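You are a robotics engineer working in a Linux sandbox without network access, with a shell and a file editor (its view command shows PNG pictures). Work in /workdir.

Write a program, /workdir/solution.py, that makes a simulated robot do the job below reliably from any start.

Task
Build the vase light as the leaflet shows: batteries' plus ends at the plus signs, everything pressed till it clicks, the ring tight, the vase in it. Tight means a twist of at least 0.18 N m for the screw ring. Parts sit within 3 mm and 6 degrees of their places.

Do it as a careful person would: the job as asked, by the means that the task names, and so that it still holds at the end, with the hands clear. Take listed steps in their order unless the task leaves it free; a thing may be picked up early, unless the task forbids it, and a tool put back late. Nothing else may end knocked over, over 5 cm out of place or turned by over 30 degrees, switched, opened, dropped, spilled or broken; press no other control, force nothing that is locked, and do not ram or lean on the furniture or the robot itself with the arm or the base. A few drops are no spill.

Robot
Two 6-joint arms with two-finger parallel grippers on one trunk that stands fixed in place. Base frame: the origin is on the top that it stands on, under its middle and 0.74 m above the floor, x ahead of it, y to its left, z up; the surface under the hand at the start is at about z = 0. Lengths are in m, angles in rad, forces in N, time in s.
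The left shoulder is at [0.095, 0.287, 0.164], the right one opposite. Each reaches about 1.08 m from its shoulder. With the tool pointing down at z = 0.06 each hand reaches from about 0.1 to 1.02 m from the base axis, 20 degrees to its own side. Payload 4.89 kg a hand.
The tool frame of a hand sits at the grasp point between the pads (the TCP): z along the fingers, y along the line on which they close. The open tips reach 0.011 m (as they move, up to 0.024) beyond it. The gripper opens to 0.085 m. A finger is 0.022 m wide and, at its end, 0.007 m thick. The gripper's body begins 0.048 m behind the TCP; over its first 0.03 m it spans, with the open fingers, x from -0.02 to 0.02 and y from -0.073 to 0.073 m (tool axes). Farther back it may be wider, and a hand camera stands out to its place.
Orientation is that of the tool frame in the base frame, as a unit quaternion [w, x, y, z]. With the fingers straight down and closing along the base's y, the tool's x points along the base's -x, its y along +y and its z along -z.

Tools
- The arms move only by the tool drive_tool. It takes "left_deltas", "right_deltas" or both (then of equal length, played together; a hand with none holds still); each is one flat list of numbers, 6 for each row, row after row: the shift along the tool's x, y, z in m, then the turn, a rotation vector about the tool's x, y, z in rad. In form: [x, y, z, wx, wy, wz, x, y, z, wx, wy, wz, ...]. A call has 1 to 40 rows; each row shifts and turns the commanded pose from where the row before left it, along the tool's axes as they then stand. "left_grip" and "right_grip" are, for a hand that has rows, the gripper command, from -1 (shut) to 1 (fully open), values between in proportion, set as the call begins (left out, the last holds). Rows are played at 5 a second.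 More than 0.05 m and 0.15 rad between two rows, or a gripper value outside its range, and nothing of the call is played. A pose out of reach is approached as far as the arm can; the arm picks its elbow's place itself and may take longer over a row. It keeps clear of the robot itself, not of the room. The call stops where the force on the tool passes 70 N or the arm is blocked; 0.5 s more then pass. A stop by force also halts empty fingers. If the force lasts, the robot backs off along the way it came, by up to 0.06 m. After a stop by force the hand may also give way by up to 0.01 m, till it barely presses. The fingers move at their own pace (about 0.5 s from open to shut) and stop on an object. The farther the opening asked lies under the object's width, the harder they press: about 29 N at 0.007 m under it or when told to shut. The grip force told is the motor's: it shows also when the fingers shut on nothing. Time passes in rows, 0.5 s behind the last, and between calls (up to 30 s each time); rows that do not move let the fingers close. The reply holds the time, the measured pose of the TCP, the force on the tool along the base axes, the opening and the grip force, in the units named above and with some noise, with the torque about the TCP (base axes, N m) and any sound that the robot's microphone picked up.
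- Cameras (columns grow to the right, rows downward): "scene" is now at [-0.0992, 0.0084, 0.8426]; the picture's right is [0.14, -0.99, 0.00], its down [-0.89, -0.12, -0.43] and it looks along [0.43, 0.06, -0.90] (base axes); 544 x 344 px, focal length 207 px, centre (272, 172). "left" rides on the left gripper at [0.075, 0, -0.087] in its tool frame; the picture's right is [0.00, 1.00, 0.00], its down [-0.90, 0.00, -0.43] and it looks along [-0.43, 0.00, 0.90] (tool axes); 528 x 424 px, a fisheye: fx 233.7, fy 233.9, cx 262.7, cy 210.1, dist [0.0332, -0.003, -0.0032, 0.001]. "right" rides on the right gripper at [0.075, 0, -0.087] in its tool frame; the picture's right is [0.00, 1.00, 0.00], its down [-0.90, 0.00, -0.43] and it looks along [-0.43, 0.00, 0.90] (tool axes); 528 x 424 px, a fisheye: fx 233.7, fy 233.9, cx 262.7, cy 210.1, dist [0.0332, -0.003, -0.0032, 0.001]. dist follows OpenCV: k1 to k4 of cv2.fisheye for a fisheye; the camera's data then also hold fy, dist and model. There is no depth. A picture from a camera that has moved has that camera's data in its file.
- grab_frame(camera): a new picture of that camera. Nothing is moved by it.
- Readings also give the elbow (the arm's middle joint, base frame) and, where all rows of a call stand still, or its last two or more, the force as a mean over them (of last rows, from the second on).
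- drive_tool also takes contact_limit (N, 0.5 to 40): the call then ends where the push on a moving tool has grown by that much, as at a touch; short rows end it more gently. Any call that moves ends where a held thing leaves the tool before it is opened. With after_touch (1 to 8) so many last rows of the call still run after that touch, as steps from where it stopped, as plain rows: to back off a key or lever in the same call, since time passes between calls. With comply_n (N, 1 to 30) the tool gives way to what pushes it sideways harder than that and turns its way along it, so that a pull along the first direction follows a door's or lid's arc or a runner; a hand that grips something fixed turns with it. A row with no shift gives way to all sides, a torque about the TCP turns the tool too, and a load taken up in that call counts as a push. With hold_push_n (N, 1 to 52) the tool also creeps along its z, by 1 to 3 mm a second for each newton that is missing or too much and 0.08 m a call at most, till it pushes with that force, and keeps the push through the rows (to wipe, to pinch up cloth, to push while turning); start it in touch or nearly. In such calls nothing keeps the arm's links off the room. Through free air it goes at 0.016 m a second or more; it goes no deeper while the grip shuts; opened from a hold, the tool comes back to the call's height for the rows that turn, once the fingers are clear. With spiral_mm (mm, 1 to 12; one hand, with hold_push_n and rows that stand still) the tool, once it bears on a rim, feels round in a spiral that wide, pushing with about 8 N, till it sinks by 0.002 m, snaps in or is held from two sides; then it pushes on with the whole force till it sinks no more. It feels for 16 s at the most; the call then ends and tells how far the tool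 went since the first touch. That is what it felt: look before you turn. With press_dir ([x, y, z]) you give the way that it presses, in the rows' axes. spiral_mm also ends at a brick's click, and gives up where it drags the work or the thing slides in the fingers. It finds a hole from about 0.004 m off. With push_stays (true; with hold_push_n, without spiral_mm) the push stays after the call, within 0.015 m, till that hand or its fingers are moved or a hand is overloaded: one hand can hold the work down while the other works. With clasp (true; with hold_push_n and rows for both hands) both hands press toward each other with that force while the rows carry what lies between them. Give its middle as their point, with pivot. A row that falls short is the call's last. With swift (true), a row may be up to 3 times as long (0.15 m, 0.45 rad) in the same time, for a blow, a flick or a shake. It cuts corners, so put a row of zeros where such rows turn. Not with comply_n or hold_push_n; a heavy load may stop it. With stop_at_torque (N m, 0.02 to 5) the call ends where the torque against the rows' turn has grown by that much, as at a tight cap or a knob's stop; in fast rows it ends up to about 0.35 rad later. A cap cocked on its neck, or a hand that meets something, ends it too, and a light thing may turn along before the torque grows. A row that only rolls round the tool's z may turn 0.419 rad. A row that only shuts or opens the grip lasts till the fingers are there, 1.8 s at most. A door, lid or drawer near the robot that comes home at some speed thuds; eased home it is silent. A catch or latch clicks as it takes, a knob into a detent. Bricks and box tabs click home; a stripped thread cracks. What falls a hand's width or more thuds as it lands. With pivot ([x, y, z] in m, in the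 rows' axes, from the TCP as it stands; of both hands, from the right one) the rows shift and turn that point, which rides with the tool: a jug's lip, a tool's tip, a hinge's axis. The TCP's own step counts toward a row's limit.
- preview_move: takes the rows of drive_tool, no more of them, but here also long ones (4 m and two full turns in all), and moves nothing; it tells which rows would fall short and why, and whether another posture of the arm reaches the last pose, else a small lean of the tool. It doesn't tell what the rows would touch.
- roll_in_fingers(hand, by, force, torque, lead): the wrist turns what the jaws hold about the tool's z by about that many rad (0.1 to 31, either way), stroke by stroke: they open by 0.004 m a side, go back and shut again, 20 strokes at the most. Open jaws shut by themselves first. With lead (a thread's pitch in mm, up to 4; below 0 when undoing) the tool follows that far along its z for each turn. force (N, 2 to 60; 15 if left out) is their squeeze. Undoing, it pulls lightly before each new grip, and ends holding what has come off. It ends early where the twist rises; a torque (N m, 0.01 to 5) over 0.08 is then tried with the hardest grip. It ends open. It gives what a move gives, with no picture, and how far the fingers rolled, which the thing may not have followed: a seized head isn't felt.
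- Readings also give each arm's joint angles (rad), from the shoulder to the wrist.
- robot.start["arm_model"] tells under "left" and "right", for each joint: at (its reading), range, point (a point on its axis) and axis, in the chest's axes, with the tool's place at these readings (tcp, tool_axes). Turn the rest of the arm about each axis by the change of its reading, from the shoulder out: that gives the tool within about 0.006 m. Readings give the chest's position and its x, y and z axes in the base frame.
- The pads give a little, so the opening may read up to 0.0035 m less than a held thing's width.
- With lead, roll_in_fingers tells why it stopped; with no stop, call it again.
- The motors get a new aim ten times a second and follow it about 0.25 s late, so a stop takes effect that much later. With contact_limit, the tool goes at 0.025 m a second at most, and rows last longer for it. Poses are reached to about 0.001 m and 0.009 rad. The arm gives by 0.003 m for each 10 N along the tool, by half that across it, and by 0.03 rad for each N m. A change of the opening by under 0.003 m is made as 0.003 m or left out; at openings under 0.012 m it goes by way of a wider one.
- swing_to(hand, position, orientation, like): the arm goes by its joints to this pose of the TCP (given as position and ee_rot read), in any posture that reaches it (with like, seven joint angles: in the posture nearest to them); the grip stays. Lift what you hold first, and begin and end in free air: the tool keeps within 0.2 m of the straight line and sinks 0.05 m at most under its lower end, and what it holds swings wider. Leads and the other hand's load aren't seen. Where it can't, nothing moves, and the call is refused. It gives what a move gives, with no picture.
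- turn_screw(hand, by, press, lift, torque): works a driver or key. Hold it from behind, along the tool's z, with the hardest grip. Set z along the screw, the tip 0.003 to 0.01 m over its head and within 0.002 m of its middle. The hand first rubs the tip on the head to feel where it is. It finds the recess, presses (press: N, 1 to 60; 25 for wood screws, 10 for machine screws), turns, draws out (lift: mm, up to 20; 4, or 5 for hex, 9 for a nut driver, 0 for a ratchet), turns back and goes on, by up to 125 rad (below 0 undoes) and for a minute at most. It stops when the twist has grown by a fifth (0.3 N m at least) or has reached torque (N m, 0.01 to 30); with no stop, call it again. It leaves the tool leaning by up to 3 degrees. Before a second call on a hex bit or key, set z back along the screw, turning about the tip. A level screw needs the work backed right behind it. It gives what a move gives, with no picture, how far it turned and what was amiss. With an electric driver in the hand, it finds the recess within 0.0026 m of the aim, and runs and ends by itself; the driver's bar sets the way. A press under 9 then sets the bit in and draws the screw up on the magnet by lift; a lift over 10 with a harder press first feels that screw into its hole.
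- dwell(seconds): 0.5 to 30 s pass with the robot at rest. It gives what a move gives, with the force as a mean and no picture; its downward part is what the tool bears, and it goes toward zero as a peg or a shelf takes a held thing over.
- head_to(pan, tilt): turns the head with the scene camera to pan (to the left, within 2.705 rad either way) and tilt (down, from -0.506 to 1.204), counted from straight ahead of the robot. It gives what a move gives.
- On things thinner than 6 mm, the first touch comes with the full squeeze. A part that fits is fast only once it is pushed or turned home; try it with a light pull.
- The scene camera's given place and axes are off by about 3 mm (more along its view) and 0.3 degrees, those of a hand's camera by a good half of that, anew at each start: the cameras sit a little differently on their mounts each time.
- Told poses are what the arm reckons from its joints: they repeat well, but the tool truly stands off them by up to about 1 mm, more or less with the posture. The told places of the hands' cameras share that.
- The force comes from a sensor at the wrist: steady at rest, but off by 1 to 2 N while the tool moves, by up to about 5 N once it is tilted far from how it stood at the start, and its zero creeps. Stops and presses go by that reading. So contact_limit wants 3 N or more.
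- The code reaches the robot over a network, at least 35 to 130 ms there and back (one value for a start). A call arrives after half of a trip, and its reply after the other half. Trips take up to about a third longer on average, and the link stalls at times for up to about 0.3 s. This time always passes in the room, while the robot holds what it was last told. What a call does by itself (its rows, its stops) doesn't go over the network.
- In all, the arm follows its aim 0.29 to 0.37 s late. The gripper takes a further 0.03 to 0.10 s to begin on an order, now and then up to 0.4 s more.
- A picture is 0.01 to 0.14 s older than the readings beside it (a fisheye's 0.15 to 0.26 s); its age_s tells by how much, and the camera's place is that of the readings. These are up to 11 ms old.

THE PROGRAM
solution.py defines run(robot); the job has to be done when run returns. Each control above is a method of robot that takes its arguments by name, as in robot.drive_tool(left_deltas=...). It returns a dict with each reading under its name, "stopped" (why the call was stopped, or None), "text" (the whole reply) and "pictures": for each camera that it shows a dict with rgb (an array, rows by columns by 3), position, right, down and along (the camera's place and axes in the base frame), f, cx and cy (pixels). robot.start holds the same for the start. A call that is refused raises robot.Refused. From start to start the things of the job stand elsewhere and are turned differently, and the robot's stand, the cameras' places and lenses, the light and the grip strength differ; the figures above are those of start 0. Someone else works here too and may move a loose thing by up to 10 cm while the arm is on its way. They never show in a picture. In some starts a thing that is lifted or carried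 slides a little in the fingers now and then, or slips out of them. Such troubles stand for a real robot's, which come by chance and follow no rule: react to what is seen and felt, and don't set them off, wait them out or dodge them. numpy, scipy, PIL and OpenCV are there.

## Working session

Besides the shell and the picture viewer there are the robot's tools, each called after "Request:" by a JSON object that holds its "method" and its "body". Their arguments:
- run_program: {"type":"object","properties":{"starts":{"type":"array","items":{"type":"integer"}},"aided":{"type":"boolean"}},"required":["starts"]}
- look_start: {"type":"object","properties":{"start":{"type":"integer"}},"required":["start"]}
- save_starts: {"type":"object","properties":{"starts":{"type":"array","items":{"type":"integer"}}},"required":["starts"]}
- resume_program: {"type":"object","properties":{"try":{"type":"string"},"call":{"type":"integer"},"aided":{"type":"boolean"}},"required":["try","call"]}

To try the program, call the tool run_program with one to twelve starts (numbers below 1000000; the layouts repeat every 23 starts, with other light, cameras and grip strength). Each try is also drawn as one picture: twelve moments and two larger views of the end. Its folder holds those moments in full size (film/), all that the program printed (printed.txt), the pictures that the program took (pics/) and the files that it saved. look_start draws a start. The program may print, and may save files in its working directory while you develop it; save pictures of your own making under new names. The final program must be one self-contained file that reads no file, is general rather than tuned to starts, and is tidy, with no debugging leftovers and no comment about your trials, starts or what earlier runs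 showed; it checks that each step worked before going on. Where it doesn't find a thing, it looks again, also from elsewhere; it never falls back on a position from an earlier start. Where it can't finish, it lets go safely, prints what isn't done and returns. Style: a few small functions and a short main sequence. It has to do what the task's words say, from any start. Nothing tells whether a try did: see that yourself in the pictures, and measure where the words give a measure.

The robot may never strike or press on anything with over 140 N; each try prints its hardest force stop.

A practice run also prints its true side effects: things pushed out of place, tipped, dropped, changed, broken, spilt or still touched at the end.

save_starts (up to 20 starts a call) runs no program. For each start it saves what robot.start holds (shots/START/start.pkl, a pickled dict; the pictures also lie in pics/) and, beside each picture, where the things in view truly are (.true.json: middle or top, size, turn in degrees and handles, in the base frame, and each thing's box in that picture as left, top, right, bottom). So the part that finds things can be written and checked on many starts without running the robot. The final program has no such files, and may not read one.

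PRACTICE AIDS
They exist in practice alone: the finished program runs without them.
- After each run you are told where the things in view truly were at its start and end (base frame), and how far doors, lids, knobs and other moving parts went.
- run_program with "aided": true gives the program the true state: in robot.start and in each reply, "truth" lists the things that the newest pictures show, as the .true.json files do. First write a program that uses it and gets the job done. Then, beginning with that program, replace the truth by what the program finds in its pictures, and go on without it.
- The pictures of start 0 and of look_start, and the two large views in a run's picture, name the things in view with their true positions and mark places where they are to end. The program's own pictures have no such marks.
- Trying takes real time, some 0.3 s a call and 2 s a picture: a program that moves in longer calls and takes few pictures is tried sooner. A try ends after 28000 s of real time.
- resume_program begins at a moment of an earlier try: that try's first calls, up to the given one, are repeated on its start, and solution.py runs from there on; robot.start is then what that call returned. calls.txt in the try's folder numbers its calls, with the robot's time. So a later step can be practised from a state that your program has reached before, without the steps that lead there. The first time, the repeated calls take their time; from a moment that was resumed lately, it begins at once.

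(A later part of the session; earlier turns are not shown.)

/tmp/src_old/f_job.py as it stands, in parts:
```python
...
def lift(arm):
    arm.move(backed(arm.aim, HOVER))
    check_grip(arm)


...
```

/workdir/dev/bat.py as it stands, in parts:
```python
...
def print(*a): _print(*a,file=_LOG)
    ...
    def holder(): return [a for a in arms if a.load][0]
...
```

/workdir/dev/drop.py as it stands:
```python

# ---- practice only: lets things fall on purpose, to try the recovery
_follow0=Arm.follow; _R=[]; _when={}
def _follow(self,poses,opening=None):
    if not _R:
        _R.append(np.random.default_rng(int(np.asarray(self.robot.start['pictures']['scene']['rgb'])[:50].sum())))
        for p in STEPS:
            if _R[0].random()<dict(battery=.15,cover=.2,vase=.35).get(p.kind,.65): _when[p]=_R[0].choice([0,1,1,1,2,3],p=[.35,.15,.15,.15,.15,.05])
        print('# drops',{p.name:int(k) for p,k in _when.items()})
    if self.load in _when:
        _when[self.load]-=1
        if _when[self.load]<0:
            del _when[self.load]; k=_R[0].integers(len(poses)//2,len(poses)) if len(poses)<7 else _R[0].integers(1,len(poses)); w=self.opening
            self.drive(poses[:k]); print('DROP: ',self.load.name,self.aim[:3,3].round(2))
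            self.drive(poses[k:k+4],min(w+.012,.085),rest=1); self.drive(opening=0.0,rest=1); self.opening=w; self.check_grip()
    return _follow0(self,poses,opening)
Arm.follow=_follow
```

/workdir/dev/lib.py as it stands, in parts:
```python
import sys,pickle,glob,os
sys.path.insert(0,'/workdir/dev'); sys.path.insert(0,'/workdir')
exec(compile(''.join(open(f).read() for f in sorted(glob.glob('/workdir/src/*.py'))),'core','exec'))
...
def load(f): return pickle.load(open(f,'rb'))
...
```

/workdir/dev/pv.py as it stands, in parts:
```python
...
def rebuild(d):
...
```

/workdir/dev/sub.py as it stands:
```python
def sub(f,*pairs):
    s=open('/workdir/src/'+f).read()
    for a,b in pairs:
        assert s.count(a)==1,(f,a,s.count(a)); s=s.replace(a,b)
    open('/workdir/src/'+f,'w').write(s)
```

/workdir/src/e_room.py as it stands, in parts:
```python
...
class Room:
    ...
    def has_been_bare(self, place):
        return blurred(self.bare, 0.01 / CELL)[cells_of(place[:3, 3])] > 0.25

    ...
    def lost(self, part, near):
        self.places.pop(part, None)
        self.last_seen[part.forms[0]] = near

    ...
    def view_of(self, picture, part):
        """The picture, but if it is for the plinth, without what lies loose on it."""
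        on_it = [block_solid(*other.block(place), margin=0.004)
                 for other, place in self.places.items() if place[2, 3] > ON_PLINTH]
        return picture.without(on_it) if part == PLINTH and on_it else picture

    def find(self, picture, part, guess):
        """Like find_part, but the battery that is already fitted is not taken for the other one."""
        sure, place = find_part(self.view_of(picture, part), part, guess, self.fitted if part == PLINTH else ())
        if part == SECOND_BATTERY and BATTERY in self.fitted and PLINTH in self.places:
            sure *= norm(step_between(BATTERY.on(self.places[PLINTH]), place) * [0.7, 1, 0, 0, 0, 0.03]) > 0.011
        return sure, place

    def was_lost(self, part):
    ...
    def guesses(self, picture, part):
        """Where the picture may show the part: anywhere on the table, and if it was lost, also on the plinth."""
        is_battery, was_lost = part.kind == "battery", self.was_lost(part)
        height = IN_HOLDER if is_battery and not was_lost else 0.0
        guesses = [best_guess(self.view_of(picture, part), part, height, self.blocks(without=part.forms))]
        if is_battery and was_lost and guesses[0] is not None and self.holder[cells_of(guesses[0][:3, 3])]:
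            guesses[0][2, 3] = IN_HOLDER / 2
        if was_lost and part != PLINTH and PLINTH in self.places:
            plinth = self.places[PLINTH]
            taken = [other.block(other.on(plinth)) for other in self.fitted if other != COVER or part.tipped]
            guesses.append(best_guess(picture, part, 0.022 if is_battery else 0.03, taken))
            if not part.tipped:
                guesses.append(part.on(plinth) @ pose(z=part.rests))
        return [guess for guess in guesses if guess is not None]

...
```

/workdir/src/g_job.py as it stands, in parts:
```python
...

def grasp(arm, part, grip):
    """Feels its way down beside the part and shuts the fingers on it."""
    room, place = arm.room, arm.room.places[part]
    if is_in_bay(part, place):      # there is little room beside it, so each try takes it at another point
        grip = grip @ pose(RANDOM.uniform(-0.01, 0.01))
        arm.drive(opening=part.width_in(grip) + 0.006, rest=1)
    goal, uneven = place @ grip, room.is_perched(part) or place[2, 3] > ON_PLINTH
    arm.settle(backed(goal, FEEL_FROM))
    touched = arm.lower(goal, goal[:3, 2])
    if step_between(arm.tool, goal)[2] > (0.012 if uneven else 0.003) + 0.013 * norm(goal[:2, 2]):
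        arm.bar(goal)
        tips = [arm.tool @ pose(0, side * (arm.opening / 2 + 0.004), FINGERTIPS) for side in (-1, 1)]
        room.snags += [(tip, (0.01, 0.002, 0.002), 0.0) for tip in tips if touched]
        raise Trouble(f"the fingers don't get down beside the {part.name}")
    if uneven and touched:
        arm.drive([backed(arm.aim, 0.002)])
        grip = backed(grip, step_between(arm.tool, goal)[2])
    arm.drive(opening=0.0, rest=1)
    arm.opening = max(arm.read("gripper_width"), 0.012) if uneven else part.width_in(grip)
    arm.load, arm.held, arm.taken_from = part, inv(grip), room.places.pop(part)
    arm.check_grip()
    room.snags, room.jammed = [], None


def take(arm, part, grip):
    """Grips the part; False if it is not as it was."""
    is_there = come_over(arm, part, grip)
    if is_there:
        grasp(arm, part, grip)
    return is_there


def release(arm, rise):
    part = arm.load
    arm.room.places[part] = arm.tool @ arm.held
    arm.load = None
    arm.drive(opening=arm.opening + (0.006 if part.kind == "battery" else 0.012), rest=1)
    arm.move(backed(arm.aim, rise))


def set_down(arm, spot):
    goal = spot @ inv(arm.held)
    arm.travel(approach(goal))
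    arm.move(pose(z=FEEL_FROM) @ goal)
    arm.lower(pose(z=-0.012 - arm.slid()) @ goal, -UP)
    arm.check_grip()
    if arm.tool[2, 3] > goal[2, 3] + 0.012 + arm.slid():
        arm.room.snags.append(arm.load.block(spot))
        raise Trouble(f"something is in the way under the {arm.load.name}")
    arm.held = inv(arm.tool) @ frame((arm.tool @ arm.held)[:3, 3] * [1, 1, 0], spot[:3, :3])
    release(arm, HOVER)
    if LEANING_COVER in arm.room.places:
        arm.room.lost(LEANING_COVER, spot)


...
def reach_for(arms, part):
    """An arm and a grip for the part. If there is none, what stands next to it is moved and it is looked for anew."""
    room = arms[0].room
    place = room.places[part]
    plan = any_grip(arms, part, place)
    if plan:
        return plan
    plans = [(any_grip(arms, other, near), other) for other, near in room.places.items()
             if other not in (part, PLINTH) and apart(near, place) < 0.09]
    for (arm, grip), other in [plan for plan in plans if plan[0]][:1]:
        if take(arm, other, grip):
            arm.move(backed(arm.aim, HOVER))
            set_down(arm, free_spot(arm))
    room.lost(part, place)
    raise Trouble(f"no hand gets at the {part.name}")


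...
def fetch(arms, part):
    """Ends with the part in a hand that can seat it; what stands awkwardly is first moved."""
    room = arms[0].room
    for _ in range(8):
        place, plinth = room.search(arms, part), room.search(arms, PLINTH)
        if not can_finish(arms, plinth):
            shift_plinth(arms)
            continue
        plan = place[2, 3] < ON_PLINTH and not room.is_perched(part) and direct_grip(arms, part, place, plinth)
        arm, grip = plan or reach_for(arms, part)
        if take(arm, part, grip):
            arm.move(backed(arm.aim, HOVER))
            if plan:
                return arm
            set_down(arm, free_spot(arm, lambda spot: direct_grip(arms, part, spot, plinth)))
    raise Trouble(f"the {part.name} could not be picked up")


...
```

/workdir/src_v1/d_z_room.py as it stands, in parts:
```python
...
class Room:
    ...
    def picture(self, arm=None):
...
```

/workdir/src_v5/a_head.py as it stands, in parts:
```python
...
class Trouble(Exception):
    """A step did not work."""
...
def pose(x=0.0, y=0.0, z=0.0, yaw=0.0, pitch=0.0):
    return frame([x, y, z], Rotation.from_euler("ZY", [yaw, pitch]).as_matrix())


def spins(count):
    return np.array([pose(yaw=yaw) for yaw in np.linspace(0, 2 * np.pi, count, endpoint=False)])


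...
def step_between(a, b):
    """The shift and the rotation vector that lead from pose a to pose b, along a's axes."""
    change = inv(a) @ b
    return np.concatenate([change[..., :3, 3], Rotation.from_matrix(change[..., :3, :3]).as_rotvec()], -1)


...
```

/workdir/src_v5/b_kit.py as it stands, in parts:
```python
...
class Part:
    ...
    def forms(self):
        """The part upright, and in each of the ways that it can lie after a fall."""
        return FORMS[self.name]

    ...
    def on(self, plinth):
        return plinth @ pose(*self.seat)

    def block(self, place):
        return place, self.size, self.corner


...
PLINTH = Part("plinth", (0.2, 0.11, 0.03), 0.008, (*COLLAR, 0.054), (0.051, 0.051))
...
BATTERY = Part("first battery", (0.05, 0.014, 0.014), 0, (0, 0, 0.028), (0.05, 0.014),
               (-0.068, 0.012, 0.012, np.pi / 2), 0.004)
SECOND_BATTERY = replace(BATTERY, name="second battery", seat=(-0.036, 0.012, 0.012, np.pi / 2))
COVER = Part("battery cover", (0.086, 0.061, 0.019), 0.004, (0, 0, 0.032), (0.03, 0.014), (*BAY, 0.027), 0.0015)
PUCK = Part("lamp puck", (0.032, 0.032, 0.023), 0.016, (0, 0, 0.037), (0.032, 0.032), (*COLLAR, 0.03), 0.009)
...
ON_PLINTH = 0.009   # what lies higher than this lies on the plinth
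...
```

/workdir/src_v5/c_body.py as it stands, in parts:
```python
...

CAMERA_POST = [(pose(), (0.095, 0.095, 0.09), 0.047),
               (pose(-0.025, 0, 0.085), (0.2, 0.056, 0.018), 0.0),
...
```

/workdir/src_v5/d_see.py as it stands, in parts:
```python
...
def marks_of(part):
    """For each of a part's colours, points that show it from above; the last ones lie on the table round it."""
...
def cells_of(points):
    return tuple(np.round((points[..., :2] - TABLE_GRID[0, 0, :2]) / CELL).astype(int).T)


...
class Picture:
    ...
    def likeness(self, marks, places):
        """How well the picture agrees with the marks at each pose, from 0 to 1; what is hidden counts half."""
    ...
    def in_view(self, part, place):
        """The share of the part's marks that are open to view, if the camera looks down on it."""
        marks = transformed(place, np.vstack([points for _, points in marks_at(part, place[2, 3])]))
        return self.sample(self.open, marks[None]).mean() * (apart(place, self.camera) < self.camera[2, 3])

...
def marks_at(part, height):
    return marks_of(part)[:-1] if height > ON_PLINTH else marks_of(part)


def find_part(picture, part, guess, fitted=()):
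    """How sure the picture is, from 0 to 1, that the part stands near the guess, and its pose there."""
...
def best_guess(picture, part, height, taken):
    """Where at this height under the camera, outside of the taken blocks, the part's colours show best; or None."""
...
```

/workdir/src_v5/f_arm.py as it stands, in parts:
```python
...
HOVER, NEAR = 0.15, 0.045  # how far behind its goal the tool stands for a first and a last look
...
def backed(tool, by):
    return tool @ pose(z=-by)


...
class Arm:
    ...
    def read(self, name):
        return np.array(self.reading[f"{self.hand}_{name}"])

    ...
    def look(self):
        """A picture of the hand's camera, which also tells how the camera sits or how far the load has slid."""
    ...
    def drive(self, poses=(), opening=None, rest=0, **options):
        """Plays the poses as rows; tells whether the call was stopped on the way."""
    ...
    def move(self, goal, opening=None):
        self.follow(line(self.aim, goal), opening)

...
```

```bash
cd /workdir; cat src/d_see.py
```

```text
# ---------------------------------------------------------------------------- how things look

# The middle and the spread of each colour, as logarithms of brightness, red/green and green/blue over the table's.
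COLOURS = {"wood": ((-0.1, 0.0, 0.0), (0.3, 0.035, 0.05)),
           "walnut": ((-0.6, 0.06, -0.11), (0.35, 0.05, 0.055)),
           "grey": ((-0.5, -0.17, -0.29), (0.7, 0.06, 0.08)),
           "slate": ((-0.9, -0.17, -0.31), (0.3, 0.05, 0.07)),
           "dark": ((-0.8, -0.05, -0.1), (0.35, 0.2, 0.25)),
           "shade": ((-0.3, -0.14, -0.24), (0.2, 0.05, 0.07)),
           "white": ((0.35, -0.15, -0.27), (0.25, 0.04, 0.06)),
           "cream": ((0.25, -0.11, -0.17), (0.18, 0.03, 0.045)),
           "yellow": ((0.34, 0.01, 0.8), (0.2, 0.06, 0.35)),
           "brass": ((-0.35, 0.12, 0.85), (0.5, 0.07, 0.32)),
           "orange": ((-0.08, 0.43, 0.62), (0.25, 0.13, 0.42)),
           "green": ((-0.3, -0.85, -0.05), (0.5, 0.25, 0.15))}


def slab(length, width, corner, *heights, at=(0, 0)):
    """Points round a rectangle with rounded corners, at each of the heights."""
    angles = (np.arange(48) + 0.5) * np.pi / 24
    ways = np.c_[np.cos(angles), np.sin(angles)]
    outline = corner * ways + np.sign(ways) * [length / 2 - corner, width / 2 - corner] + at
    return np.vstack([np.insert(outline, 2, z, axis=1) for z in heights])


def lathe(*profile, at=(0, 0)):
    """Points on a round body, given by pairs of radius and height."""
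    return np.vstack([slab(2 * radius, 2 * radius, radius, z, at=at) for radius, z in profile])


def block_solid(foot, size, corner, margin=0.0):
    return transformed(foot, slab(size[0] + margin, size[1] + margin, corner, *np.linspace(-margin, size[2], 5)))


def rod(start, end):
    """The upper half of a stretch of a battery."""
    points = transformed(pose(z=0.007, pitch=np.pi / 2), lathe((0.0069, start), (0.0069, end)))
    return points[points[:, 2] > 0.0045]


VASE_BODY = lathe((0.0222, 0.016), (0.0262, 0.028), (0.0282, 0.04), (0.0277, 0.048), (0.0245, 0.06), (0.0186, 0.075),
                  (0.012, 0.099))
# A shape is a list of convex solids, each with its colour if it has a sure one.
SHAPES = {
    "plinth": [("walnut", slab(0.1992, 0.1096, 0.008, 0.0, 0.029)),
               ("grey", slab(0.08, 0.0537, 0, 0.029, at=BAY)),
               (None, lathe((0.0229, 0.029), (0.0229, 0.0402), at=COLLAR)),
               (None, lathe((0.0172, 0.0402), at=COLLAR))],
    "battery": [("green", rod(-0.0244, 0.0085)), ("white", rod(0.0085, 0.0228))],
    "cover": [("slate", slab(0.0854, 0.0608, 0.004, 0.0052))],
    "puck": [("white", lathe((0.0158, 0.021))), ("yellow", lathe((0.0067, 0.0228)))],
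    "cap": [("white", lathe((0.0204, 0.0), (0.0204, 0.014)))],
    "ring": [("brass", lathe((0.0272, 0.0), (0.0272, 0.0316))), (None, lathe((0.0134, 0.0225)))],
    "knob": [("cream", lathe((0.0109, 0.0), (0.0108, 0.0119), (0.0086, 0.0148)))],
    "vase": [("orange", VASE_BODY)],
}
# Where a part looks different after a fall: by its kind and by how it is tipped.
SHAPES |= {
    ("cover", 2): [("slate", slab(0.0854, 0.0608, 0.004, 0.0045))],
    ("puck", 1): [("grey", lathe((0.0158, 0.0), (0.0158, 0.021)))],
    ("puck", 2): [("grey", lathe((0.0158, 0.0)))],
    ("cap", 2): [("shade", lathe((0.0204, 0.0), (0.0204, 0.014)))],
    ("ring", 1): SHAPES["ring"][:1],
    ("knob", 2): SHAPES["knob"] + [("dark", lathe((0.0031, 0.0)))],
}
# What a match with the upturned shape counts against one with the upright shape, which has the same outline.
UPTURNED_WEIGHT = {"cover": 1.0, "puck": 0.85, "cap": 1.7, "ring": 1.03, "knob": 2.4}
OPEN_FINGERS = [np.vstack([slab(0.0198, 0.0068, 0, -0.0261, 0.0098, at=(0, side * 0.0453)),
                           [[0.0099, side * 0.0535, z] for z in (-0.0261, -0.0037)]]) for side in (-1, 1)]
BALL = lathe(*[(np.cos(angle), np.sin(angle)) for angle in np.linspace(-1.4, 1.4, 9)])[::3]


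def gripper_solids(opening):
    fingers = [slab(0.025, 0.15, 0, -0.05, 0.024, at=(0, side * (opening / 2 + 0.0745))) for side in (-1, 1)]
    return [slab(0.044, 0.2, 0, -0.06, -0.047), *fingers]


def solids_of(part):
    solids = SHAPES.get((part.kind, part.tipped), SHAPES[part.kind])
    return [(colour, transformed(turned_up(part, part.forms[0]), points)) for colour, points in solids]


def shapes_of(part, fitted=()):
    """The solids of a part, and those of each part fitted on it."""
    placed = [(part, pose())] + [(other, pose(*other.seat)) for other in fitted if other.kind != "battery"]
    return [[transformed(place, points) for _, points in solids_of(each)] for each, place in placed]


@cache
def marks_of(part):
    """For each of a part's colours, points that show it from above; the last ones lie on the table round it."""
    solids = solids_of(part)
    height = solids[0][1][:, 2].max()
    margin = 0.004 + 0.35 * height
    spots = RANDOM.uniform(-1, 1, (30000, 2)) * (np.array(part.size[:2]) / 2 + 2 * margin)
    sides = [ConvexHull(points[:, :2]).equations.T for _, points in solids]
    inside = np.array([-(np.insert(spots, 2, 1, axis=1) @ lines).max(1) for lines in sides])
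    marks = [(colour, spots[(inside[k] > 0.002) & (inside[k + 1:] < -0.003).all(0)], np.percentile(points[:, 2], 75))
             for k, (colour, points) in enumerate(solids) if colour]
    marks.append(("wood", spots[abs(inside.max(0) + margin) < 0.001], height / 2))
    return [(colour, np.insert(chosen[:40], 2, z, axis=1)) for colour, chosen, z in marks]


# ---------------------------------------------------------------------------- pictures

CELL = 0.005
TABLE_GRID = np.insert(np.dstack(np.mgrid[-0.5:1.1:CELL, -1.0:1.3:CELL]), 2, 0.0, axis=2)


def cells_of(points):
    return tuple(np.round((points[..., :2] - TABLE_GRID[0, 0, :2]) / CELL).astype(int).T)


def blurred(image, sigma):
    return cv2.GaussianBlur(image.astype(np.float32), (0, 0), sigma)


def told_camera(shot):
    axes = np.array([shot["right"], shot["down"], shot["along"]]).T
    return frame(shot["position"], Rotation.from_matrix(axes).as_matrix())


class Picture:
    """One picture, with the camera's pose and a mask of the pixels that none of the screening solids covers."""

    def __init__(self, shot, camera, screens=()):
        self.shot, self.camera = shot, camera
        self.rgb = blurred(shot["rgb"], 0.7)
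        rows, columns = np.indices(self.rgb.shape[:2])
        self.open = np.float32(np.hypot(columns - shot["cx"], rows - shot["cy"]) < (255 if "dist" in shot else np.inf))
        for points in screens:
            self.hide(self.open, points)

    def pixels(self, points):
        x, y, z = np.moveaxis(transformed(inv(self.camera), points), -1, 0)
        shot = self.shot
        if "dist" in shot:
            angle = np.minimum(np.arctan2(np.hypot(x, y), z), 1.7)
            scale = angle * np.polyval([*shot["dist"][::-1], 1], angle ** 2) / (np.hypot(x, y) + 1e-12)
        else:
            scale = 1 / np.maximum(z, 0.01)
        focal = [shot["f"], shot.get("fy", shot["f"])]
        return np.stack([x * scale, y * scale], -1) * focal + [shot["cx"] - 0.5, shot["cy"] - 0.5]

    def sample(self, image, points):
        """The image's values where these points (rows by columns by 3) appear; 0 outside of it."""
        return cv2.remap(image, self.pixels(points).astype(np.float32), None, cv2.INTER_LINEAR)

    def outline(self, points):
        """Points on a convex solid, a few pixels apart, that make its outline in this picture."""
        sights = points - self.camera[:3, 3]
        middle = (sights / norm(sights, axis=1)[:, None]).mean(0)
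        flat = sights @ np.linalg.svd(middle[None])[2][1:].T / np.maximum(sights @ middle, 1e-4)[:, None]
        hull = cv2.convexHull(np.float32(flat), returnPoints=False)[:, 0]
        corners = points[np.append(hull, hull[0])]
        along = np.append(0, np.cumsum(norm(np.diff(self.pixels(corners), axis=0), axis=1)))
        stops = np.linspace(0, along[-1], int(np.clip(along[-1] / 3, 16, 300)), endpoint=False)
        return np.stack([np.interp(stops, along, axis) for axis in corners.T], -1)

    def hide(self, mask, points):
        points = points[transformed(inv(self.camera), points)[:, 2] > 0.01]
        if len(points) > 8:
            cv2.fillPoly(mask, [np.int32(np.round(self.pixels(self.outline(points)).clip(-5000, 5000)))], 0)

    def without(self, solids):
        """The same picture with these solids screening it, too."""
        other = copy(self)
        other.open = self.open.copy()
        for points in solids:
            self.hide(other.open, points)
        return other

    @cached_property
    def shows(self):
        """For each colour, how well each pixel agrees with it; light and cast are taken from the bare table nearby."""
        red, green, blue = np.log(blurred(self.shot["rgb"], 1.0) + 4).transpose(2, 0, 1)
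        colour = np.dstack([(red + green) / 2, red - green, green - blue])
        nearby = norm(TABLE_GRID - self.camera[:3, 3] * [1, 1, 0], axis=2) < 0.2 + 0.6 * self.camera[2, 3]
        below = self.sample(colour, TABLE_GRID)[nearby & (self.sample(self.open, TABLE_GRID) == 1)]
        warm = below[below[:, 1:].sum(1) > np.percentile(below[:, 1:].sum(1), 80) - 0.15]
        local = typical = np.median(warm[warm[:, 0] > np.percentile(warm[:, 0], 70) - 0.4], axis=0)
        for spread in ([0.6, 0.1, 0.13], [0.35, 0.08, 0.11]):
            wood = (norm((colour - local) / spread, axis=2) < 1) * self.open
            weighted = np.dstack([colour, self.open]) * wood[..., None]
            small = cv2.resize(weighted, None, fx=0.125, fy=0.125, interpolation=cv2.INTER_AREA)
            small = blurred(small, 2.5) + 0.05 * blurred(small, 8) + 1e-4 * np.append(typical, 1)
            local = cv2.resize(small[..., :3] / small[..., 3:], wood.shape[::-1])
        return {name: np.float32(1 / (1 + (norm((colour - local - middle) / spread, axis=2) / 2) ** 6))
                for name, (middle, spread) in COLOURS.items()}

    def map_of(self, colour, height=0.0):
        return self.sample(self.shows[colour] * self.open, TABLE_GRID + height * UP)

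    def likeness(self, marks, places):
        """How well the picture agrees with the marks at each pose, from 0 to 1; what is hidden counts half."""
        scores = []
        for colour, points in marks:
            image = np.dstack([self.shows[colour] * self.open, self.open])
            shown, free = np.vstack([self.sample(image, transformed(some, points)).mean(1)
                                     for some in np.array_split(places, len(places) // 20000 + 1)]).T
            scores.append((shown + 0.04) / (free + 0.08))
        return np.prod(scores, 0) ** (1 / len(marks))

    def in_view(self, part, place):
        """The share of the part's marks that are open to view, if the camera looks down on it."""
        marks = transformed(place, np.vstack([points for _, points in marks_at(part, place[2, 3])]))
        return self.sample(self.open, marks[None]).mean() * (apart(place, self.camera) < self.camera[2, 3])

    def centred(self, colour, points, place, steps):
        """The pose, one of the steps away, at which the solid's outline best fences in its colour."""
        image = self.shows[colour] * self.open
        rim = transformed(inv(place), self.outline(transformed(place, points)))
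        outward = 0.003 * (rim - points.mean(0)) / norm(rim - points.mean(0), axis=1)[:, None]
        inner, outer = (self.sample(image, transformed(place @ steps, rim + way * outward)).mean(1) for way in (-1, 1))
        return place @ steps[np.argmax(inner - outer > (inner - outer).max() - 0.01)]

    def edges_near(self, points, free, reach):
        """For a solid's outline where it is free: rows of its point, the edge's pixel, normal and steepness."""
        ring = self.outline(points)
        at = self.pixels(ring)
        normals = (np.roll(at, 1, 0) - np.roll(at, -1, 0))[:, ::-1] * [1, -1]
        normals /= norm(normals, axis=1)[:, None] + 1e-9
        offsets = np.arange(-reach, reach + 0.1, 0.2)
        across = (at[:, None] + offsets[:, None] * normals[:, None]).T[::-1]
        profile = np.stack([map_coordinates(self.rgb[..., c], across, prefilter=False) for c in range(3)], -1)
        slope = np.gradient(profile, offsets, axis=0)
        change = np.dstack([np.cross(profile, slope) / norm(profile.mean(0) + 1, axis=1)[:, None], 0.2 * slope])
        steep = norm(np.roll(change, 1, 1) + change + np.roll(change, -1, 1), axis=2)   # hue counts, shading hardly
        best = offsets[np.argmax(steep * np.exp(-0.1 * (offsets[:, None] / reach) ** 2), 0)]
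        at_foot = ring[:, 2] < points[:, 2].min() + 0.1 * np.ptp(points[:, 2]) - 1e-4   # shadows blur the edge there
        rows = np.c_[ring, at + best[:, None] * normals, normals, steep.max(0) * (abs(best) < reach - 0.1)]
        return rows[~at_foot & map_coordinates(free, across, order=0).all(0)]

    def match_edges(self, shapes, place, reach):
        """The same for shapes at this pose, of which the later ones hide the earlier ones."""
        free, found = self.open.copy(), []
        for shape in reversed(shapes):
            found += [self.edges_near(transformed(place, points), free, reach) for points in shape]
            self.hide(free, transformed(place, np.vstack(shape)))
        return np.vstack(found)

    def fit(self, shapes, place, give):
        """Steps the pose, each way by about give, till the outlines lie on edges; also gives the share that does."""
        ways = np.diag(give)[np.array(give) > 0]
        values, unit = np.zeros(len(ways)), np.eye(len(ways))
        for reach in (7, 4, 2):
            matched_at = stepped(place, values @ ways)
            edges = self.match_edges(shapes, matched_at, reach)
            is_edge = edges[:, 7] > 2

            def misses(values):
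                points = transformed(stepped(place, values @ ways) @ inv(matched_at), edges[:, :3])
                return ((self.pixels(points) - edges[:, 3:5]) * edges[:, 5:7]).sum(1)

            slopes = np.array([misses(values + 0.01 * one) - misses(values) for one in unit]) / 0.01
            for _ in range(5):
                miss = misses(values)
                weighted = slopes * is_edge / (1 + (4 * miss / reach) ** 2)
                values = values - np.linalg.solve(weighted @ slopes.T + unit, weighted @ miss + values)
        return stepped(place, values @ ways), (is_edge & (abs(misses(values)) < 1)).sum() / max(len(edges), 12)


@cache
def nudges(turn):
    """Small steps on the table, the smallest first."""
    shifts = np.linspace(-0.012, 0.012, 11)
    yaws = np.unique(np.linspace(-turn, turn, 7))
    grid = sorted(product(shifts, shifts, yaws), key=lambda step: norm(np.multiply(step, [1, 1, 0.05])))
    return np.array([pose(x, y, yaw=yaw) for x, y, yaw in grid])


def candidates(spots, turns):
    return (frame(spots, np.tile(np.eye(3), (len(spots), 1, 1)))[:, None] @ turns).reshape(-1, 4, 4)


def sureness(find):
    return find[0]


def marks_at(part, height):
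    return marks_of(part)[:-1] if height > ON_PLINTH else marks_of(part)


def find_part(picture, part, guess, fitted=()):
    """How sure the picture is, from 0 to 1, that the part stands near the guess, and its pose there."""
    shapes, marks = shapes_of(part, fitted), marks_at(part, guess[2, 3])
    raised, turn = guess[2, 3] > ON_PLINTH, 0 if part.is_round else 0.12
    finds = []
    for place in (guess.copy(), picture.centred(*solids_of(part)[0], guess, nudges(turn))):
        if part.kind == "battery" and not raised and picture.camera[2, 3] < 0.2:  # in its holder, or on the table
            height = picture.fit(shapes, place, [0.004, 0.004, 0.004, 0, 0, turn])[0][2, 3]
            place[2, 3] = IN_HOLDER * (height > IN_HOLDER / 2)
        place, support = picture.fit(shapes, place, [0.004, 0.004, 0.003 * raised, 0, 0, turn])
        finds.append((support * picture.likeness(marks, place[None])[0], place))
    return max(finds, key=sureness)


def find_form(picture, part, guesses):
    """Like find_part, from close above, for a part that may lie any way up; also gives its form."""
    finds = [(*find_part(picture, form, guess @ turn), form)
             for guess in guesses for form in part.forms for turn in spins(1 if form.is_round else 12)]
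    return max(finds, key=lambda find: find[0] * UPTURNED_WEIGHT[part.kind] ** (find[2].tipped == 2)
               + 0.04 * (find[2] == part and abs(step_between(guesses[0], find[1])[5]) < 1))


def best_guess(picture, part, height, taken):
    """Where at this height under the camera, outside of the taken blocks, the part's colours show best; or None."""
    marks = marks_at(part, height)
    shown = blurred(picture.map_of(marks[0][0], height + marks[0][1][0, 2]), 0.2 * part.size[1] / CELL) > 0.25
    lies_on = "walnut" if height > ON_PLINTH else "wood"
    ground = blurred(picture.map_of(lies_on, height), 0.6 * part.size[0] / CELL) > 0.2
    steeply = norm(TABLE_GRID[..., :2] - picture.camera[:2, 3], axis=2) < 0.9 * picture.camera[2, 3]
    stride = 1 if part.size[0] < 0.06 else 2
    spots = TABLE_GRID[::stride, ::stride][(shown & ground & steeply)[::stride, ::stride]] + height * UP
    spots = spots[gap_to_blocks(np.insert(spots + 0.005 * UP, 3, 0, axis=1)[:, None], taken) > 0.003]
    if len(spots):
        tries = candidates(spots, spins(1 if part.is_round else 36))
        scores = picture.likeness(marks, tries)
        if scores.max() > 0.5:
            return tries[scores.argmax()]
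    return None


def find_load(picture, part, tool, held):
    """The pose of a held part in the tool's frame, now that it may have slid down or, if it is the vase, tipped."""
    shapes = [[transformed(held, points) for points in shapes_of(part)[0]]]
    slides = np.arange(part.grip_at[2], part.size[2] + FINGERTIPS - 0.004, 0.005) - held[2, 3]
    fits = [picture.fit(shapes, tool @ pose(z=z), [0.0005, 0, 0.004, 0.04 * (part == VASE), 0, 0]) for z in slides]
    moved, support = max(fits, key=lambda fit: fit[1] - 0.1 * (abs(step_between(tool, fit[0])[2]) > 0.0025))
    step = step_between(tool, moved)
    return stepped(pose(), step * (abs(step) > [1, 1, 0.0025, 0.012, 1, 1]) * (support > 0.58)) @ held


def find_table(picture):
    """The pose of the table's far left corner; x points away from the robot, y to the left."""
    wood = np.uint8(picture.map_of("wood") > 0.5)
    wood = cv2.morphologyEx(cv2.medianBlur(wood, 3), cv2.MORPH_OPEN, np.ones((9, 9), np.uint8))
    _, labels, stats, _ = cv2.connectedComponentsWithStats(wood)
    points = TABLE_GRID[(stats[labels, cv2.CC_STAT_AREA] > 800) & (wood > 0)][::5, :2]
    if len(points) < 1000:
        raise Trouble("the table is not seen")
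    yaws = np.radians(np.arange(-70, 70, 0.5))
    yaw = yaws[np.argmin([np.ptp(points @ [np.cos(yaw), np.sin(yaw)]) for yaw in yaws])]
    return pose(yaw=yaw) @ pose(*(points @ pose(yaw=yaw)[:2, :2]).max(0))


def find_leaflet(picture, table):
    """The pose of the middle of the leaflet's foot, x pointing to its back."""
    def on_sheet(across, up):
        return transformed(LEAFLET_LEAN, np.array([[0, y, z] for y in across for z in up]))

    along = np.linspace(-0.2, 0.2, 30)
    marks = [("white", on_sheet(along, [0.01])), ("white", on_sheet([-0.203, 0.203], np.linspace(0.01, 0.2, 12))),
             ("wood", on_sheet(along, [-0.015])), ("wood", on_sheet([-0.226, 0.226], np.linspace(-0.01, 0.06, 8)))]
    at_foot = (blurred(picture.map_of("white"), 3) > 0.15) & (blurred(picture.map_of("wood"), 3) > 0.2)
    turns = np.array([frame([0, 0, 0], table[:3, :3]) @ pose(yaw=yaw) for yaw in np.linspace(-0.5, 0.5, 21)])
    tries = candidates(TABLE_GRID[::2, ::2][at_foot[::2, ::2]], turns)
    scores = picture.likeness(marks, tries)
    if scores.max() < 0.5:
        raise Trouble("the leaflet is not seen")
    return tries[scores.argmax()]


def find_mount(shot, told):
    """How sure the picture is of where the open fingers show, and from that the camera's pose in the tool's frame."""
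    picture = Picture(shot, np.eye(4))
    fingers = [transformed(inv(told), points) for points in OPEN_FINGERS]
    fits = [picture.fit([fingers], pose(0, y, z), [0.001, 0.001, 0.002, 0.002, 0.002, 0.002])
            for y, z in [(0, 0), (-0.002, 0), (0.002, 0), (0, -0.003), (0, 0.003)]]
    step, support = max(fits, key=lambda fit: fit[1])
    return support, told @ inv(step)
```

View /tmp/a.png

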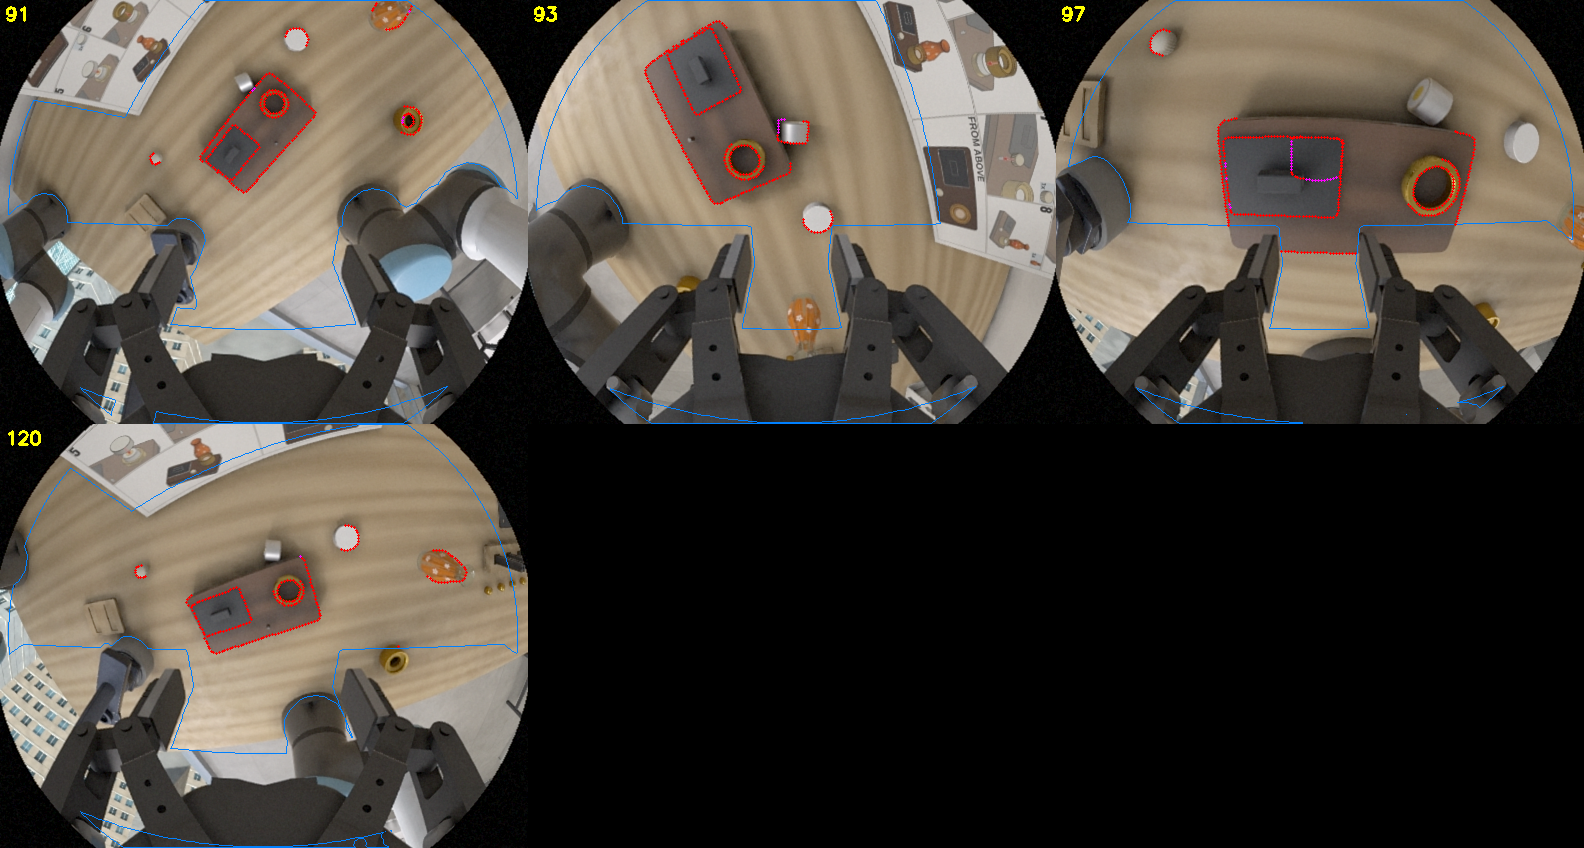

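```bash
cd /workdir; grep -h "move<fetch" runs/04[456]_start*/log.txt | sed 's/.*F \[//; s/\] w/ /' | awk -F'[, ]+' '{w=sprintf("%.3f",$4); n[w]++; s[w]+=$3; if(!(w in m)||$3<m[w])m[w]=$3} END{for(w in n)print w,n[w],s[w]/n[w],m[w]}' | sort; cat dev/build.sh; ls dev; cat dev/allfake.sh
```

```text
0.000 28 -0.15 -1.1
0.012 1 -0.1 -0.1
0.013 1 -0.8 -0.8
0.014 225 -0.464444 -1.3
0.021 8 -0.2875 -1.4
0.022 21 -0.366667 -1.5
0.026 2 0.05 -0.1
0.032 20 -0.64 -1.6
0.033 3 -0.366667 -0.7
0.034 3 -1.03333 -1.8
0.035 12 -1.18333 -2.1
0.040 5 -0.82 -1.2
0.041 16 -0.4625 -1.2
0.044 1 0 0.0
0.045 1 -0.9 -0.9
0.046 3 -0.633333 -1.0
0.049 6 -0.5 -1.0
0.050 32 -0.475 -1.4
0.053 2 -0.3 -0.3
0.054 7 -0.885714 -1.1
0.055 7 -1.35714 -1.9
0.056 9 -1.43333 -2.1
0.068 1 -0.3 -0.3
#!/bin/bash
# build.sh [spy|drop|final]
cd /workdir; cat src/*.py > solution.py
[ "$1" = final ] && sed -i '/# DEBUG$/d' solution.py
[ "$1" != final ] && cat dev/hook.py >> solution.py
[ "$1" = drop ] && cat dev/drop.py >> solution.py
python3 -c "import ast;ast.parse(open('solution.py').read())"; wc -l solution.py
[ -f dev/$1.py ] && [ "$1" != drop ] && cat dev/$1.py >> solution.py
true
aided.py
allfake.sh
base0.py
base1.py
bat.py
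bh.pkl
bh.py
bh2.pkl
bh2.py
bh3.pkl
bh3.py
build.sh
cal.py
chk1.py
chk2.py
cols.py
cr.py
crop.py
data.py
dims.py
drop.py
ev.py
evf.py
evg.py
evh.py
evl.py
evl2.py
evl3.py
evn.py
evp.py
evs.py
evw.py
fake.py
fake2.py
fake3.py
fake4.py
fdat.py
feas.py
fev.py
fev2.py
fit1.pkl
fit1.py
fit2.py
fm_both.pkl
fm_hull.pkl
fsc.py
fsd.py
g239.py
g247.py
geo.py
hook.py
index.pkl
index.py
kin.py
land.py
layouts.py
lg.sh
lib.py
loads.pkl
loads2.pkl
mounts.pkl
mounts.py
nb.py
own.py
pads.py
perch.py
pp.py
probe.sh
probe_head.py
pv.py
resume.py
sheet.py
show.py
shown.py
sub.py
sum.sh
t.py
turn.py
vs.py
vs2.py
cd /workdir; (timeout 500 python3 dev/fake.py 0 1 2 3 4 5 6 7 8 9 10 > /tmp/f1.txt 2>&1 & timeout 500 python3 dev/fake.py 11 12 13 14 15 16 17 18 19 20 21 22 > /tmp/f2.txt 2>&1; wait); cat /tmp/f1.txt /tmp/f2.txt | sed 's/calls.*pics [0-9]*//; s/(0.00,-*0) //g'| cut -c1-260
```

```bash
cd /workdir/dev; export OMP_NUM_THREADS=1 OPENBLAS_NUM_THREADS=1; cat > /tmp/e1.py <<'EOF'
import sys; sys.path.insert(0,'/workdir/dev')
from sub import sub
sub('e_room.py',
('''    def find(self, picture, part, guess):
        """Like find_part, but the battery that is already fitted is not taken for the other one."""
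        sure, place = find_part(self.view_of(picture, part), part, guess, self.fitted if part == PLINTH else ())
        if part == SECOND_BATTERY and BATTERY in self.fitted and PLINTH in self.places:
            sure *= norm(step_between(BATTERY.on(self.places[PLINTH]), place) * [0.7, 1, 0, 0, 0, 0.03]) > 0.011
        return sure, place
''','''    def can_be(self, part, place):
        """False for a place in the air beside the plinth, or where what is fitted may look like the part."""
        if part == PLINTH or PLINTH not in self.places:
            return True
        plinth = self.places[PLINTH]
        if part == SECOND_BATTERY and BATTERY in self.fitted:
            if norm(step_between(BATTERY.on(plinth), place) * [0.7, 1, 0, 0, 0, 0.03]) < 0.011:
                return False
        if part.tipped and COVER in self.fitted and is_over(place, COVER.block(COVER.on(plinth))):
            return False
        return place[2, 3] < ON_PLINTH or self.holder[cells_of(place[:3, 3])] or is_over(place, PLINTH.block(plinth))

    def find(self, picture, part, guess):
        """Like find_part, but only where the part can be."""
        sure, place = find_part(self.view_of(picture, part), part, guess, self.fitted if part == PLINTH else ())
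        return sure * self.can_be(part, place), place
'''))
sub('c_body.py',
('''CAMERA_POST = [''','''def is_over(place, block):
    foot, size, _ = block
    return (abs(step_between(foot, place)[:2]) < np.array(size[:2]) / 2).all()


CAMERA_POST = ['''))
sub('g_job.py',
('''def set_down(arm, spot):''','''def lift(arm):
    """Lifts the load. What lies on the plinth is first tried with a light pull, and let go if it is fast."""
    part, start = arm.load, arm.aim
    if arm.taken_from[2, 3] > ON_PLINTH:
        arm.drive([pose(z=0.008) @ start], rest=3)
        if arm.read("contact_force")[2] < -4:
            arm.drive([start], rest=2)
            release(arm, HOVER)
            arm.room.lost(part, start)
            raise Trouble(f"the plinth comes up with the {part.name}")
    arm.move(backed(start, HOVER))


def set_down(arm, spot):'''),
('''        if take(arm, other, grip):
            arm.move(backed(arm.aim, HOVER))
''','''        if take(arm, other, grip):
            lift(arm)
'''),
('''    grasp(arm, part, grip)
    arm.move(backed(arm.aim, HOVER))
''','''    grasp(arm, part, grip)
    lift(arm)
'''),
('''        if take(arm, part, grip):
            arm.move(backed(arm.aim, HOVER))
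''','''        if take(arm, part, grip):
            lift(arm)
'''))
EOF
python3 /tmp/e1.py; cat lib.py | head; cat resume.py; cat drop.py; cd ..; bash dev/build.sh spy; cd dev; python3 pv.py 046_start346 91 93 112 114 116 118 120
```

```text
import sys,pickle,glob,os
sys.path.insert(0,'/workdir/dev'); sys.path.insert(0,'/workdir')
exec(compile(''.join(open(f).read() for f in sorted(glob.glob('/workdir/src/*.py'))),'core','exec'))
from sheet import sheet
def load(f): return pickle.load(open(f,'rb'))
def gam(im,g=0.7): return (255*(np.clip(im,0,255)/255.)**g).astype(np.uint8)
def tool_of(d,h): return frame(d[h+'_position'],Rotation.from_quat(np.roll(d[h+'_ee_rot'],-1)).as_matrix())
def spheres_of(d): return np.vstack([arm_shape(h,joints_at(h,tool_of(d,h)[None]),d[h+'_gripper_width'])[1][0] for h in SIDE])

# ---- practice only: goes on from the middle of a try
def run(robot):
    for h in SIDE: r=robot.drive_tool(**{h+'_deltas':[0]*6,h+'_grip':1.0})
    st=dict(r); st['pictures']={h:robot.grab_frame(camera=h)['pictures'][h] for h in SIDE}; st.setdefault('head pan, tilt',[0.138,1.126])
    robot=_Spy(robot); robot.start=st; robot.last={k:v for k,v in st.items() if k!='pictures'}
    room = Room(robot)
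    room.arms = arms = [Arm(robot, hand, room) for hand in SIDE]
    arms[0].other, arms[1].other = arms[1], arms[0]
    room.fitted=STEPS[:_FROM]; room.last_seen[STEPS[_FROM]]=pose(*_AT)
    works("survey", room.survey) and all(works(part.name, partial(fit, arms, part)) for part in STEPS[_FROM:_TO])

# ---- practice only: lets things fall on purpose, to try the recovery
_follow0=Arm.follow; _R=[]; _when={}
def _follow(self,poses,opening=None):
    if not _R:
        _R.append(np.random.default_rng(int(np.asarray(self.robot.start['pictures']['scene']['rgb'])[:50].sum())))
        for p in STEPS:
            if _R[0].random()<dict(battery=.15,cover=.2,vase=.35).get(p.kind,.65): _when[p]=_R[0].choice([0,1,1,1,2,3],p=[.35,.15,.15,.15,.15,.05])
        print('# drops',{p.name:int(k) for p,k in _when.items()})
    if self.load in _when:
        _when[self.load]-=1
        if _when[self.load]<0:
            del _when[self.load]; k=_R[0].integers(len(poses)//2,len(poses)) if len(poses)<7 else _R[0].integers(1,len(poses)); w=self.opening
            self.drive(poses[:k]); print('DROP: ',self.load.name,self.aim[:3,3].round(2))
            self.drive(poses[k:k+4],min(w+.012,.085),rest=1); self.drive(opening=0.0,rest=1); self.opening=w; self.check_grip()
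    return _follow0(self,poses,opening)
Arm.follow=_follow
1677 solution.py
91 ['pli v1.00 s0.87 l0.92', 'kno v1.00 s0.72 l0.96', 'vas v0.73 s0.70 l0.74', 'rin v1.00 s0.48 l0.88', 'cap v1.00 s0.96 l0.96'] ['plinth', 'knob', 'vase', 'cap', 'ring']
93 ['pli v1.00 s0.86 l0.91', 'cap v0.98 s0.96 l0.96', 'puc v1.00 s0.00 l0.72'] ['plinth', 'cap']
112 ['pli v1.00 s0.87 l0.91', 'kno v1.00 s0.72 l0.95', 'vas v1.00 s0.65 l0.71', 'rin v0.91 s0.62 l0.82', 'cap v1.00 s0.95 l0.95'] ['plinth', 'knob', 'vase', 'ring', 'cap']
114 ['pli v1.00 s0.84 l0.91', 'kno v1.00 s0.72 l0.95', 'vas v1.00 s0.64 l0.70', 'rin v0.90 s0.58 l0.81', 'cap v1.00 s0.95 l0.95'] ['plinth', 'knob', 'vase', 'ring', 'cap']
116 ['pli v1.00 s0.83 l0.88', 'kno v1.00 s0.77 l0.92', 'cap v1.00 s0.72 l0.87'] ['plinth', 'knob', 'cap']
118 ['pli v0.88 s0.87 l0.90', 'kno v1.00 s0.79 l0.95', 'cap v1.00 s0.96 l0.96', 'puc v1.00 s0.00 l0.51'] ['plinth', 'knob', 'cap']
120 ['pli v1.00 s0.86 l0.91', 'kno v1.00 s0.79 l0.94', 'vas v1.00 s0.72 l0.72', 'rin v0.15 s0.05 l0.64', 'cap v1.00 s0.96 l0.96'] ['plinth', 'knob', 'vase', 'cap']
```

```bash
cd /workdir/dev; export OMP_NUM_THREADS=1 OPENBLAS_NUM_THREADS=1; cat > /tmp/t.py <<'EOF'
import sys; sys.path.insert(0,'/workdir/dev')
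from pv import *
for n in (89,91,93,112,114,116,118,120):
    d=load(f'/workdir/runs/046_start346/p{n:03d}.pkl'); room,arm=rebuild(d); P=arm.look()
    form=PUCK.forms[1]
    room.places.pop(form,None)
    g=room.guesses(P,form)
    print(n,[x[:3,3].round(3) for x in g])
    t=pose(0.325,-0.15,0)
    fs=[find_part(P,form,t@k) for k in spins(12)]
    s,f=max(fs,key=sureness)
    print('   true',round(s,2),f[:3,3].round(3),'view',P.in_view(form,f).round(2),'lik',[P.likeness([m],f[None])[0].round(2) for m in marks_of(form)],room.has_been_bare(f))
    for x in g:
        s,f=max([find_part(P,form,x@k) for k in spins(12)],key=sureness); print('   g',round(s,2),f[:3,3].round(3),[P.likeness([m],f[None])[0].round(2) for m in marks_at(form,f[2,3])])
EOF
python3 /tmp/t.py
```

```text
89 [array([ 0.44, -0.07,  0.  ]), array([ 0.32, -0.15,  0.03])]
   true 0.64 [ 0.33 -0.15  0.  ] view 1.0 lik [np.float32(0.73), np.float32(0.63)] False
   g 0.5 [ 0.44 -0.06  0.  ] [np.float32(0.77), np.float32(0.73)]
   g 0.55 [ 0.32 -0.15  0.03] [np.float32(0.76)]
91 [array([ 0.1 , -0.53,  0.  ]), array([ 0.32, -0.15,  0.03])]
   true 0.64 [ 0.33 -0.15  0.  ] view 1.0 lik [np.float32(0.78), np.float32(0.65)] False
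   g 0.21 [ 0.11 -0.52  0.  ] [np.float32(0.29), np.float32(0.91)]
   g 0.65 [ 0.32 -0.15  0.03] [np.float32(0.85)]
93 [array([ 0.56, -0.15,  0.  ]), array([ 0.32, -0.15,  0.03])]
   true 0.64 [ 0.33 -0.15  0.  ] view 1.0 lik [np.float32(0.78), np.float32(0.63)] False
   g 0.28 [ 0.57 -0.15  0.  ] [np.float32(0.42), np.float32(0.55)]
   g 0.55 [ 0.32 -0.15  0.03] [np.float32(0.82)]
112 [array([ 0.58, -0.16,  0.  ]), array([ 0.32, -0.15,  0.03])]
   true 0.55 [ 0.33 -0.15  0.  ] view 1.0 lik [np.float32(0.85), np.float32(0.63)] False
   g 0.26 [ 0.58 -0.16  0.  ] [np.float32(0.81), np.float32(0.75)]
   g 0.61 [ 0.32 -0.14  0.03] [np.float32(0.7)]
114 [array([0.3 , 0.06, 0.  ]), array([ 0.31, -0.15,  0.03])]
   true 0.59 [ 0.33 -0.15  0.  ] view 1.0 lik [np.float32(0.81), np.float32(0.76)] False
   g 0.53 [0.3  0.06 0.  ] [np.float32(0.8), np.float32(0.79)]
   g 0.6 [ 0.32 -0.15  0.03] [np.float32(0.88)]
116 [array([ 0.47, -0.07,  0.  ]), array([ 0.32, -0.14,  0.03])]
   true 0.63 [ 0.33 -0.15  0.  ] view 1.0 lik [np.float32(0.85), np.float32(0.63)] False
   g 0.4 [ 0.47 -0.07  0.  ] [np.float32(0.83), np.float32(0.76)]
   g 0.71 [ 0.32 -0.14  0.03] [np.float32(0.82)]
118 [array([ 0.46, -0.07,  0.  ]), array([ 0.23, -0.11,  0.03])]
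   true 0.7 [ 0.33 -0.15  0.  ] view 1.0 lik [np.float32(0.78), np.float32(0.62)] False
   g 0.43 [ 0.47 -0.07  0.  ] [np.float32(0.74), np.float32(0.73)]
   g 0.62 [ 0.22 -0.12  0.03] [np.float32(0.95)]
120 [array([ 0.58, -0.17,  0.  ]), array([ 0.32, -0.15,  0.03])]
   true 0.59 [ 0.33 -0.15  0.  ] view 1.0 lik [np.float32(0.79), np.float32(0.62)] False
   g 0.43 [ 0.58 -0.17  0.  ] [np.float32(0.52), np.float32(0.81)]
   g 0.58 [ 0.33 -0.15  0.03] [np.float32(0.82)]
```

```bash
cd /workdir/dev; export OMP_NUM_THREADS=1 OPENBLAS_NUM_THREADS=1; cat > /tmp/e1.py <<'EOF'
import sys; sys.path.insert(0,'/workdir/dev')
from sub import sub
sub('e_room.py',
('''        """False for a place in the air beside the plinth, or where what is fitted may look like the part."""''',
 '''        """False for a place inside the plinth or in the air, or where what is fitted may look like the part."""'''),
('''        return place[2, 3] < ON_PLINTH or self.holder[cells_of(place[:3, 3])] or is_over(place, PLINTH.block(plinth))
''','''        return (place[2, 3] > ON_PLINTH) == is_over(place, PLINTH.block(plinth)) or self.holder[cells_of(place[:3, 3])]
'''),
('''            guesses.append(best_guess(picture, part, 0.022 if is_battery else 0.03, taken))
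''','''            on_it = best_guess(picture, part, 0.022 if is_battery else 0.03, taken)
            if on_it is not None:       # or it lies beside the plinth, farther along the same line of sight
                sight = (on_it - picture.camera)[:3, 3]
                beside = pose(*-sight[:2] * on_it[2, 3] / sight[2], -on_it[2, 3]) @ on_it
                guesses += [on_it] if is_over(beside, PLINTH.block(plinth)) else [on_it, beside]
'''))
EOF
python3 /tmp/e1.py; sed -i 's/room.places.pop(form,None)/room.places.pop(form,None); room.bare[:]=True; room.discover(P,PUCK); print("  ->",[(p.name,p.tipped,v[:3,3].round(3)) for p,v in room.places.items() if p.kind=="puck"]); room.places.pop(form,None)/' /tmp/t.py; python3 /tmp/t.py | grep -v "^   [gt]"
```

```text
  -> [('lamp puck', 1, array([ 0.32, -0.15,  0.  ]))]
89 [array([ 0.45, -0.07,  0.  ]), array([ 0.32, -0.15,  0.03]), array([ 0.32, -0.15,  0.  ])]
  -> [('lamp puck', 1, array([ 0.32, -0.15,  0.  ]))]
91 [array([ 0.1 , -0.53,  0.  ]), array([ 0.32, -0.15,  0.03]), array([ 0.32, -0.15,  0.  ])]
  -> []
93 [array([ 0.4 , -0.22,  0.  ]), array([ 0.23, -0.12,  0.03])]
  -> []
112 [array([ 0.39, -0.23,  0.  ]), array([ 0.32, -0.15,  0.03]), array([ 0.32, -0.15,  0.  ])]
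  -> []
114 [array([ 0.57, -0.17,  0.  ]), array([ 0.32, -0.15,  0.03]), array([ 0.32, -0.15,  0.  ])]
  -> [('lamp puck', 1, array([ 0.4 , -0.24,  0.  ]))]
116 [array([ 0.39, -0.22,  0.  ]), array([ 0.31, -0.14,  0.03]), array([ 0.32, -0.15,  0.  ])]
  -> []
118 [array([ 0.45, -0.06,  0.  ]), array([ 0.23, -0.11,  0.03])]
  -> []
120 [array([ 0.59, -0.17,  0.  ]), array([ 0.23, -0.15,  0.03])]
```

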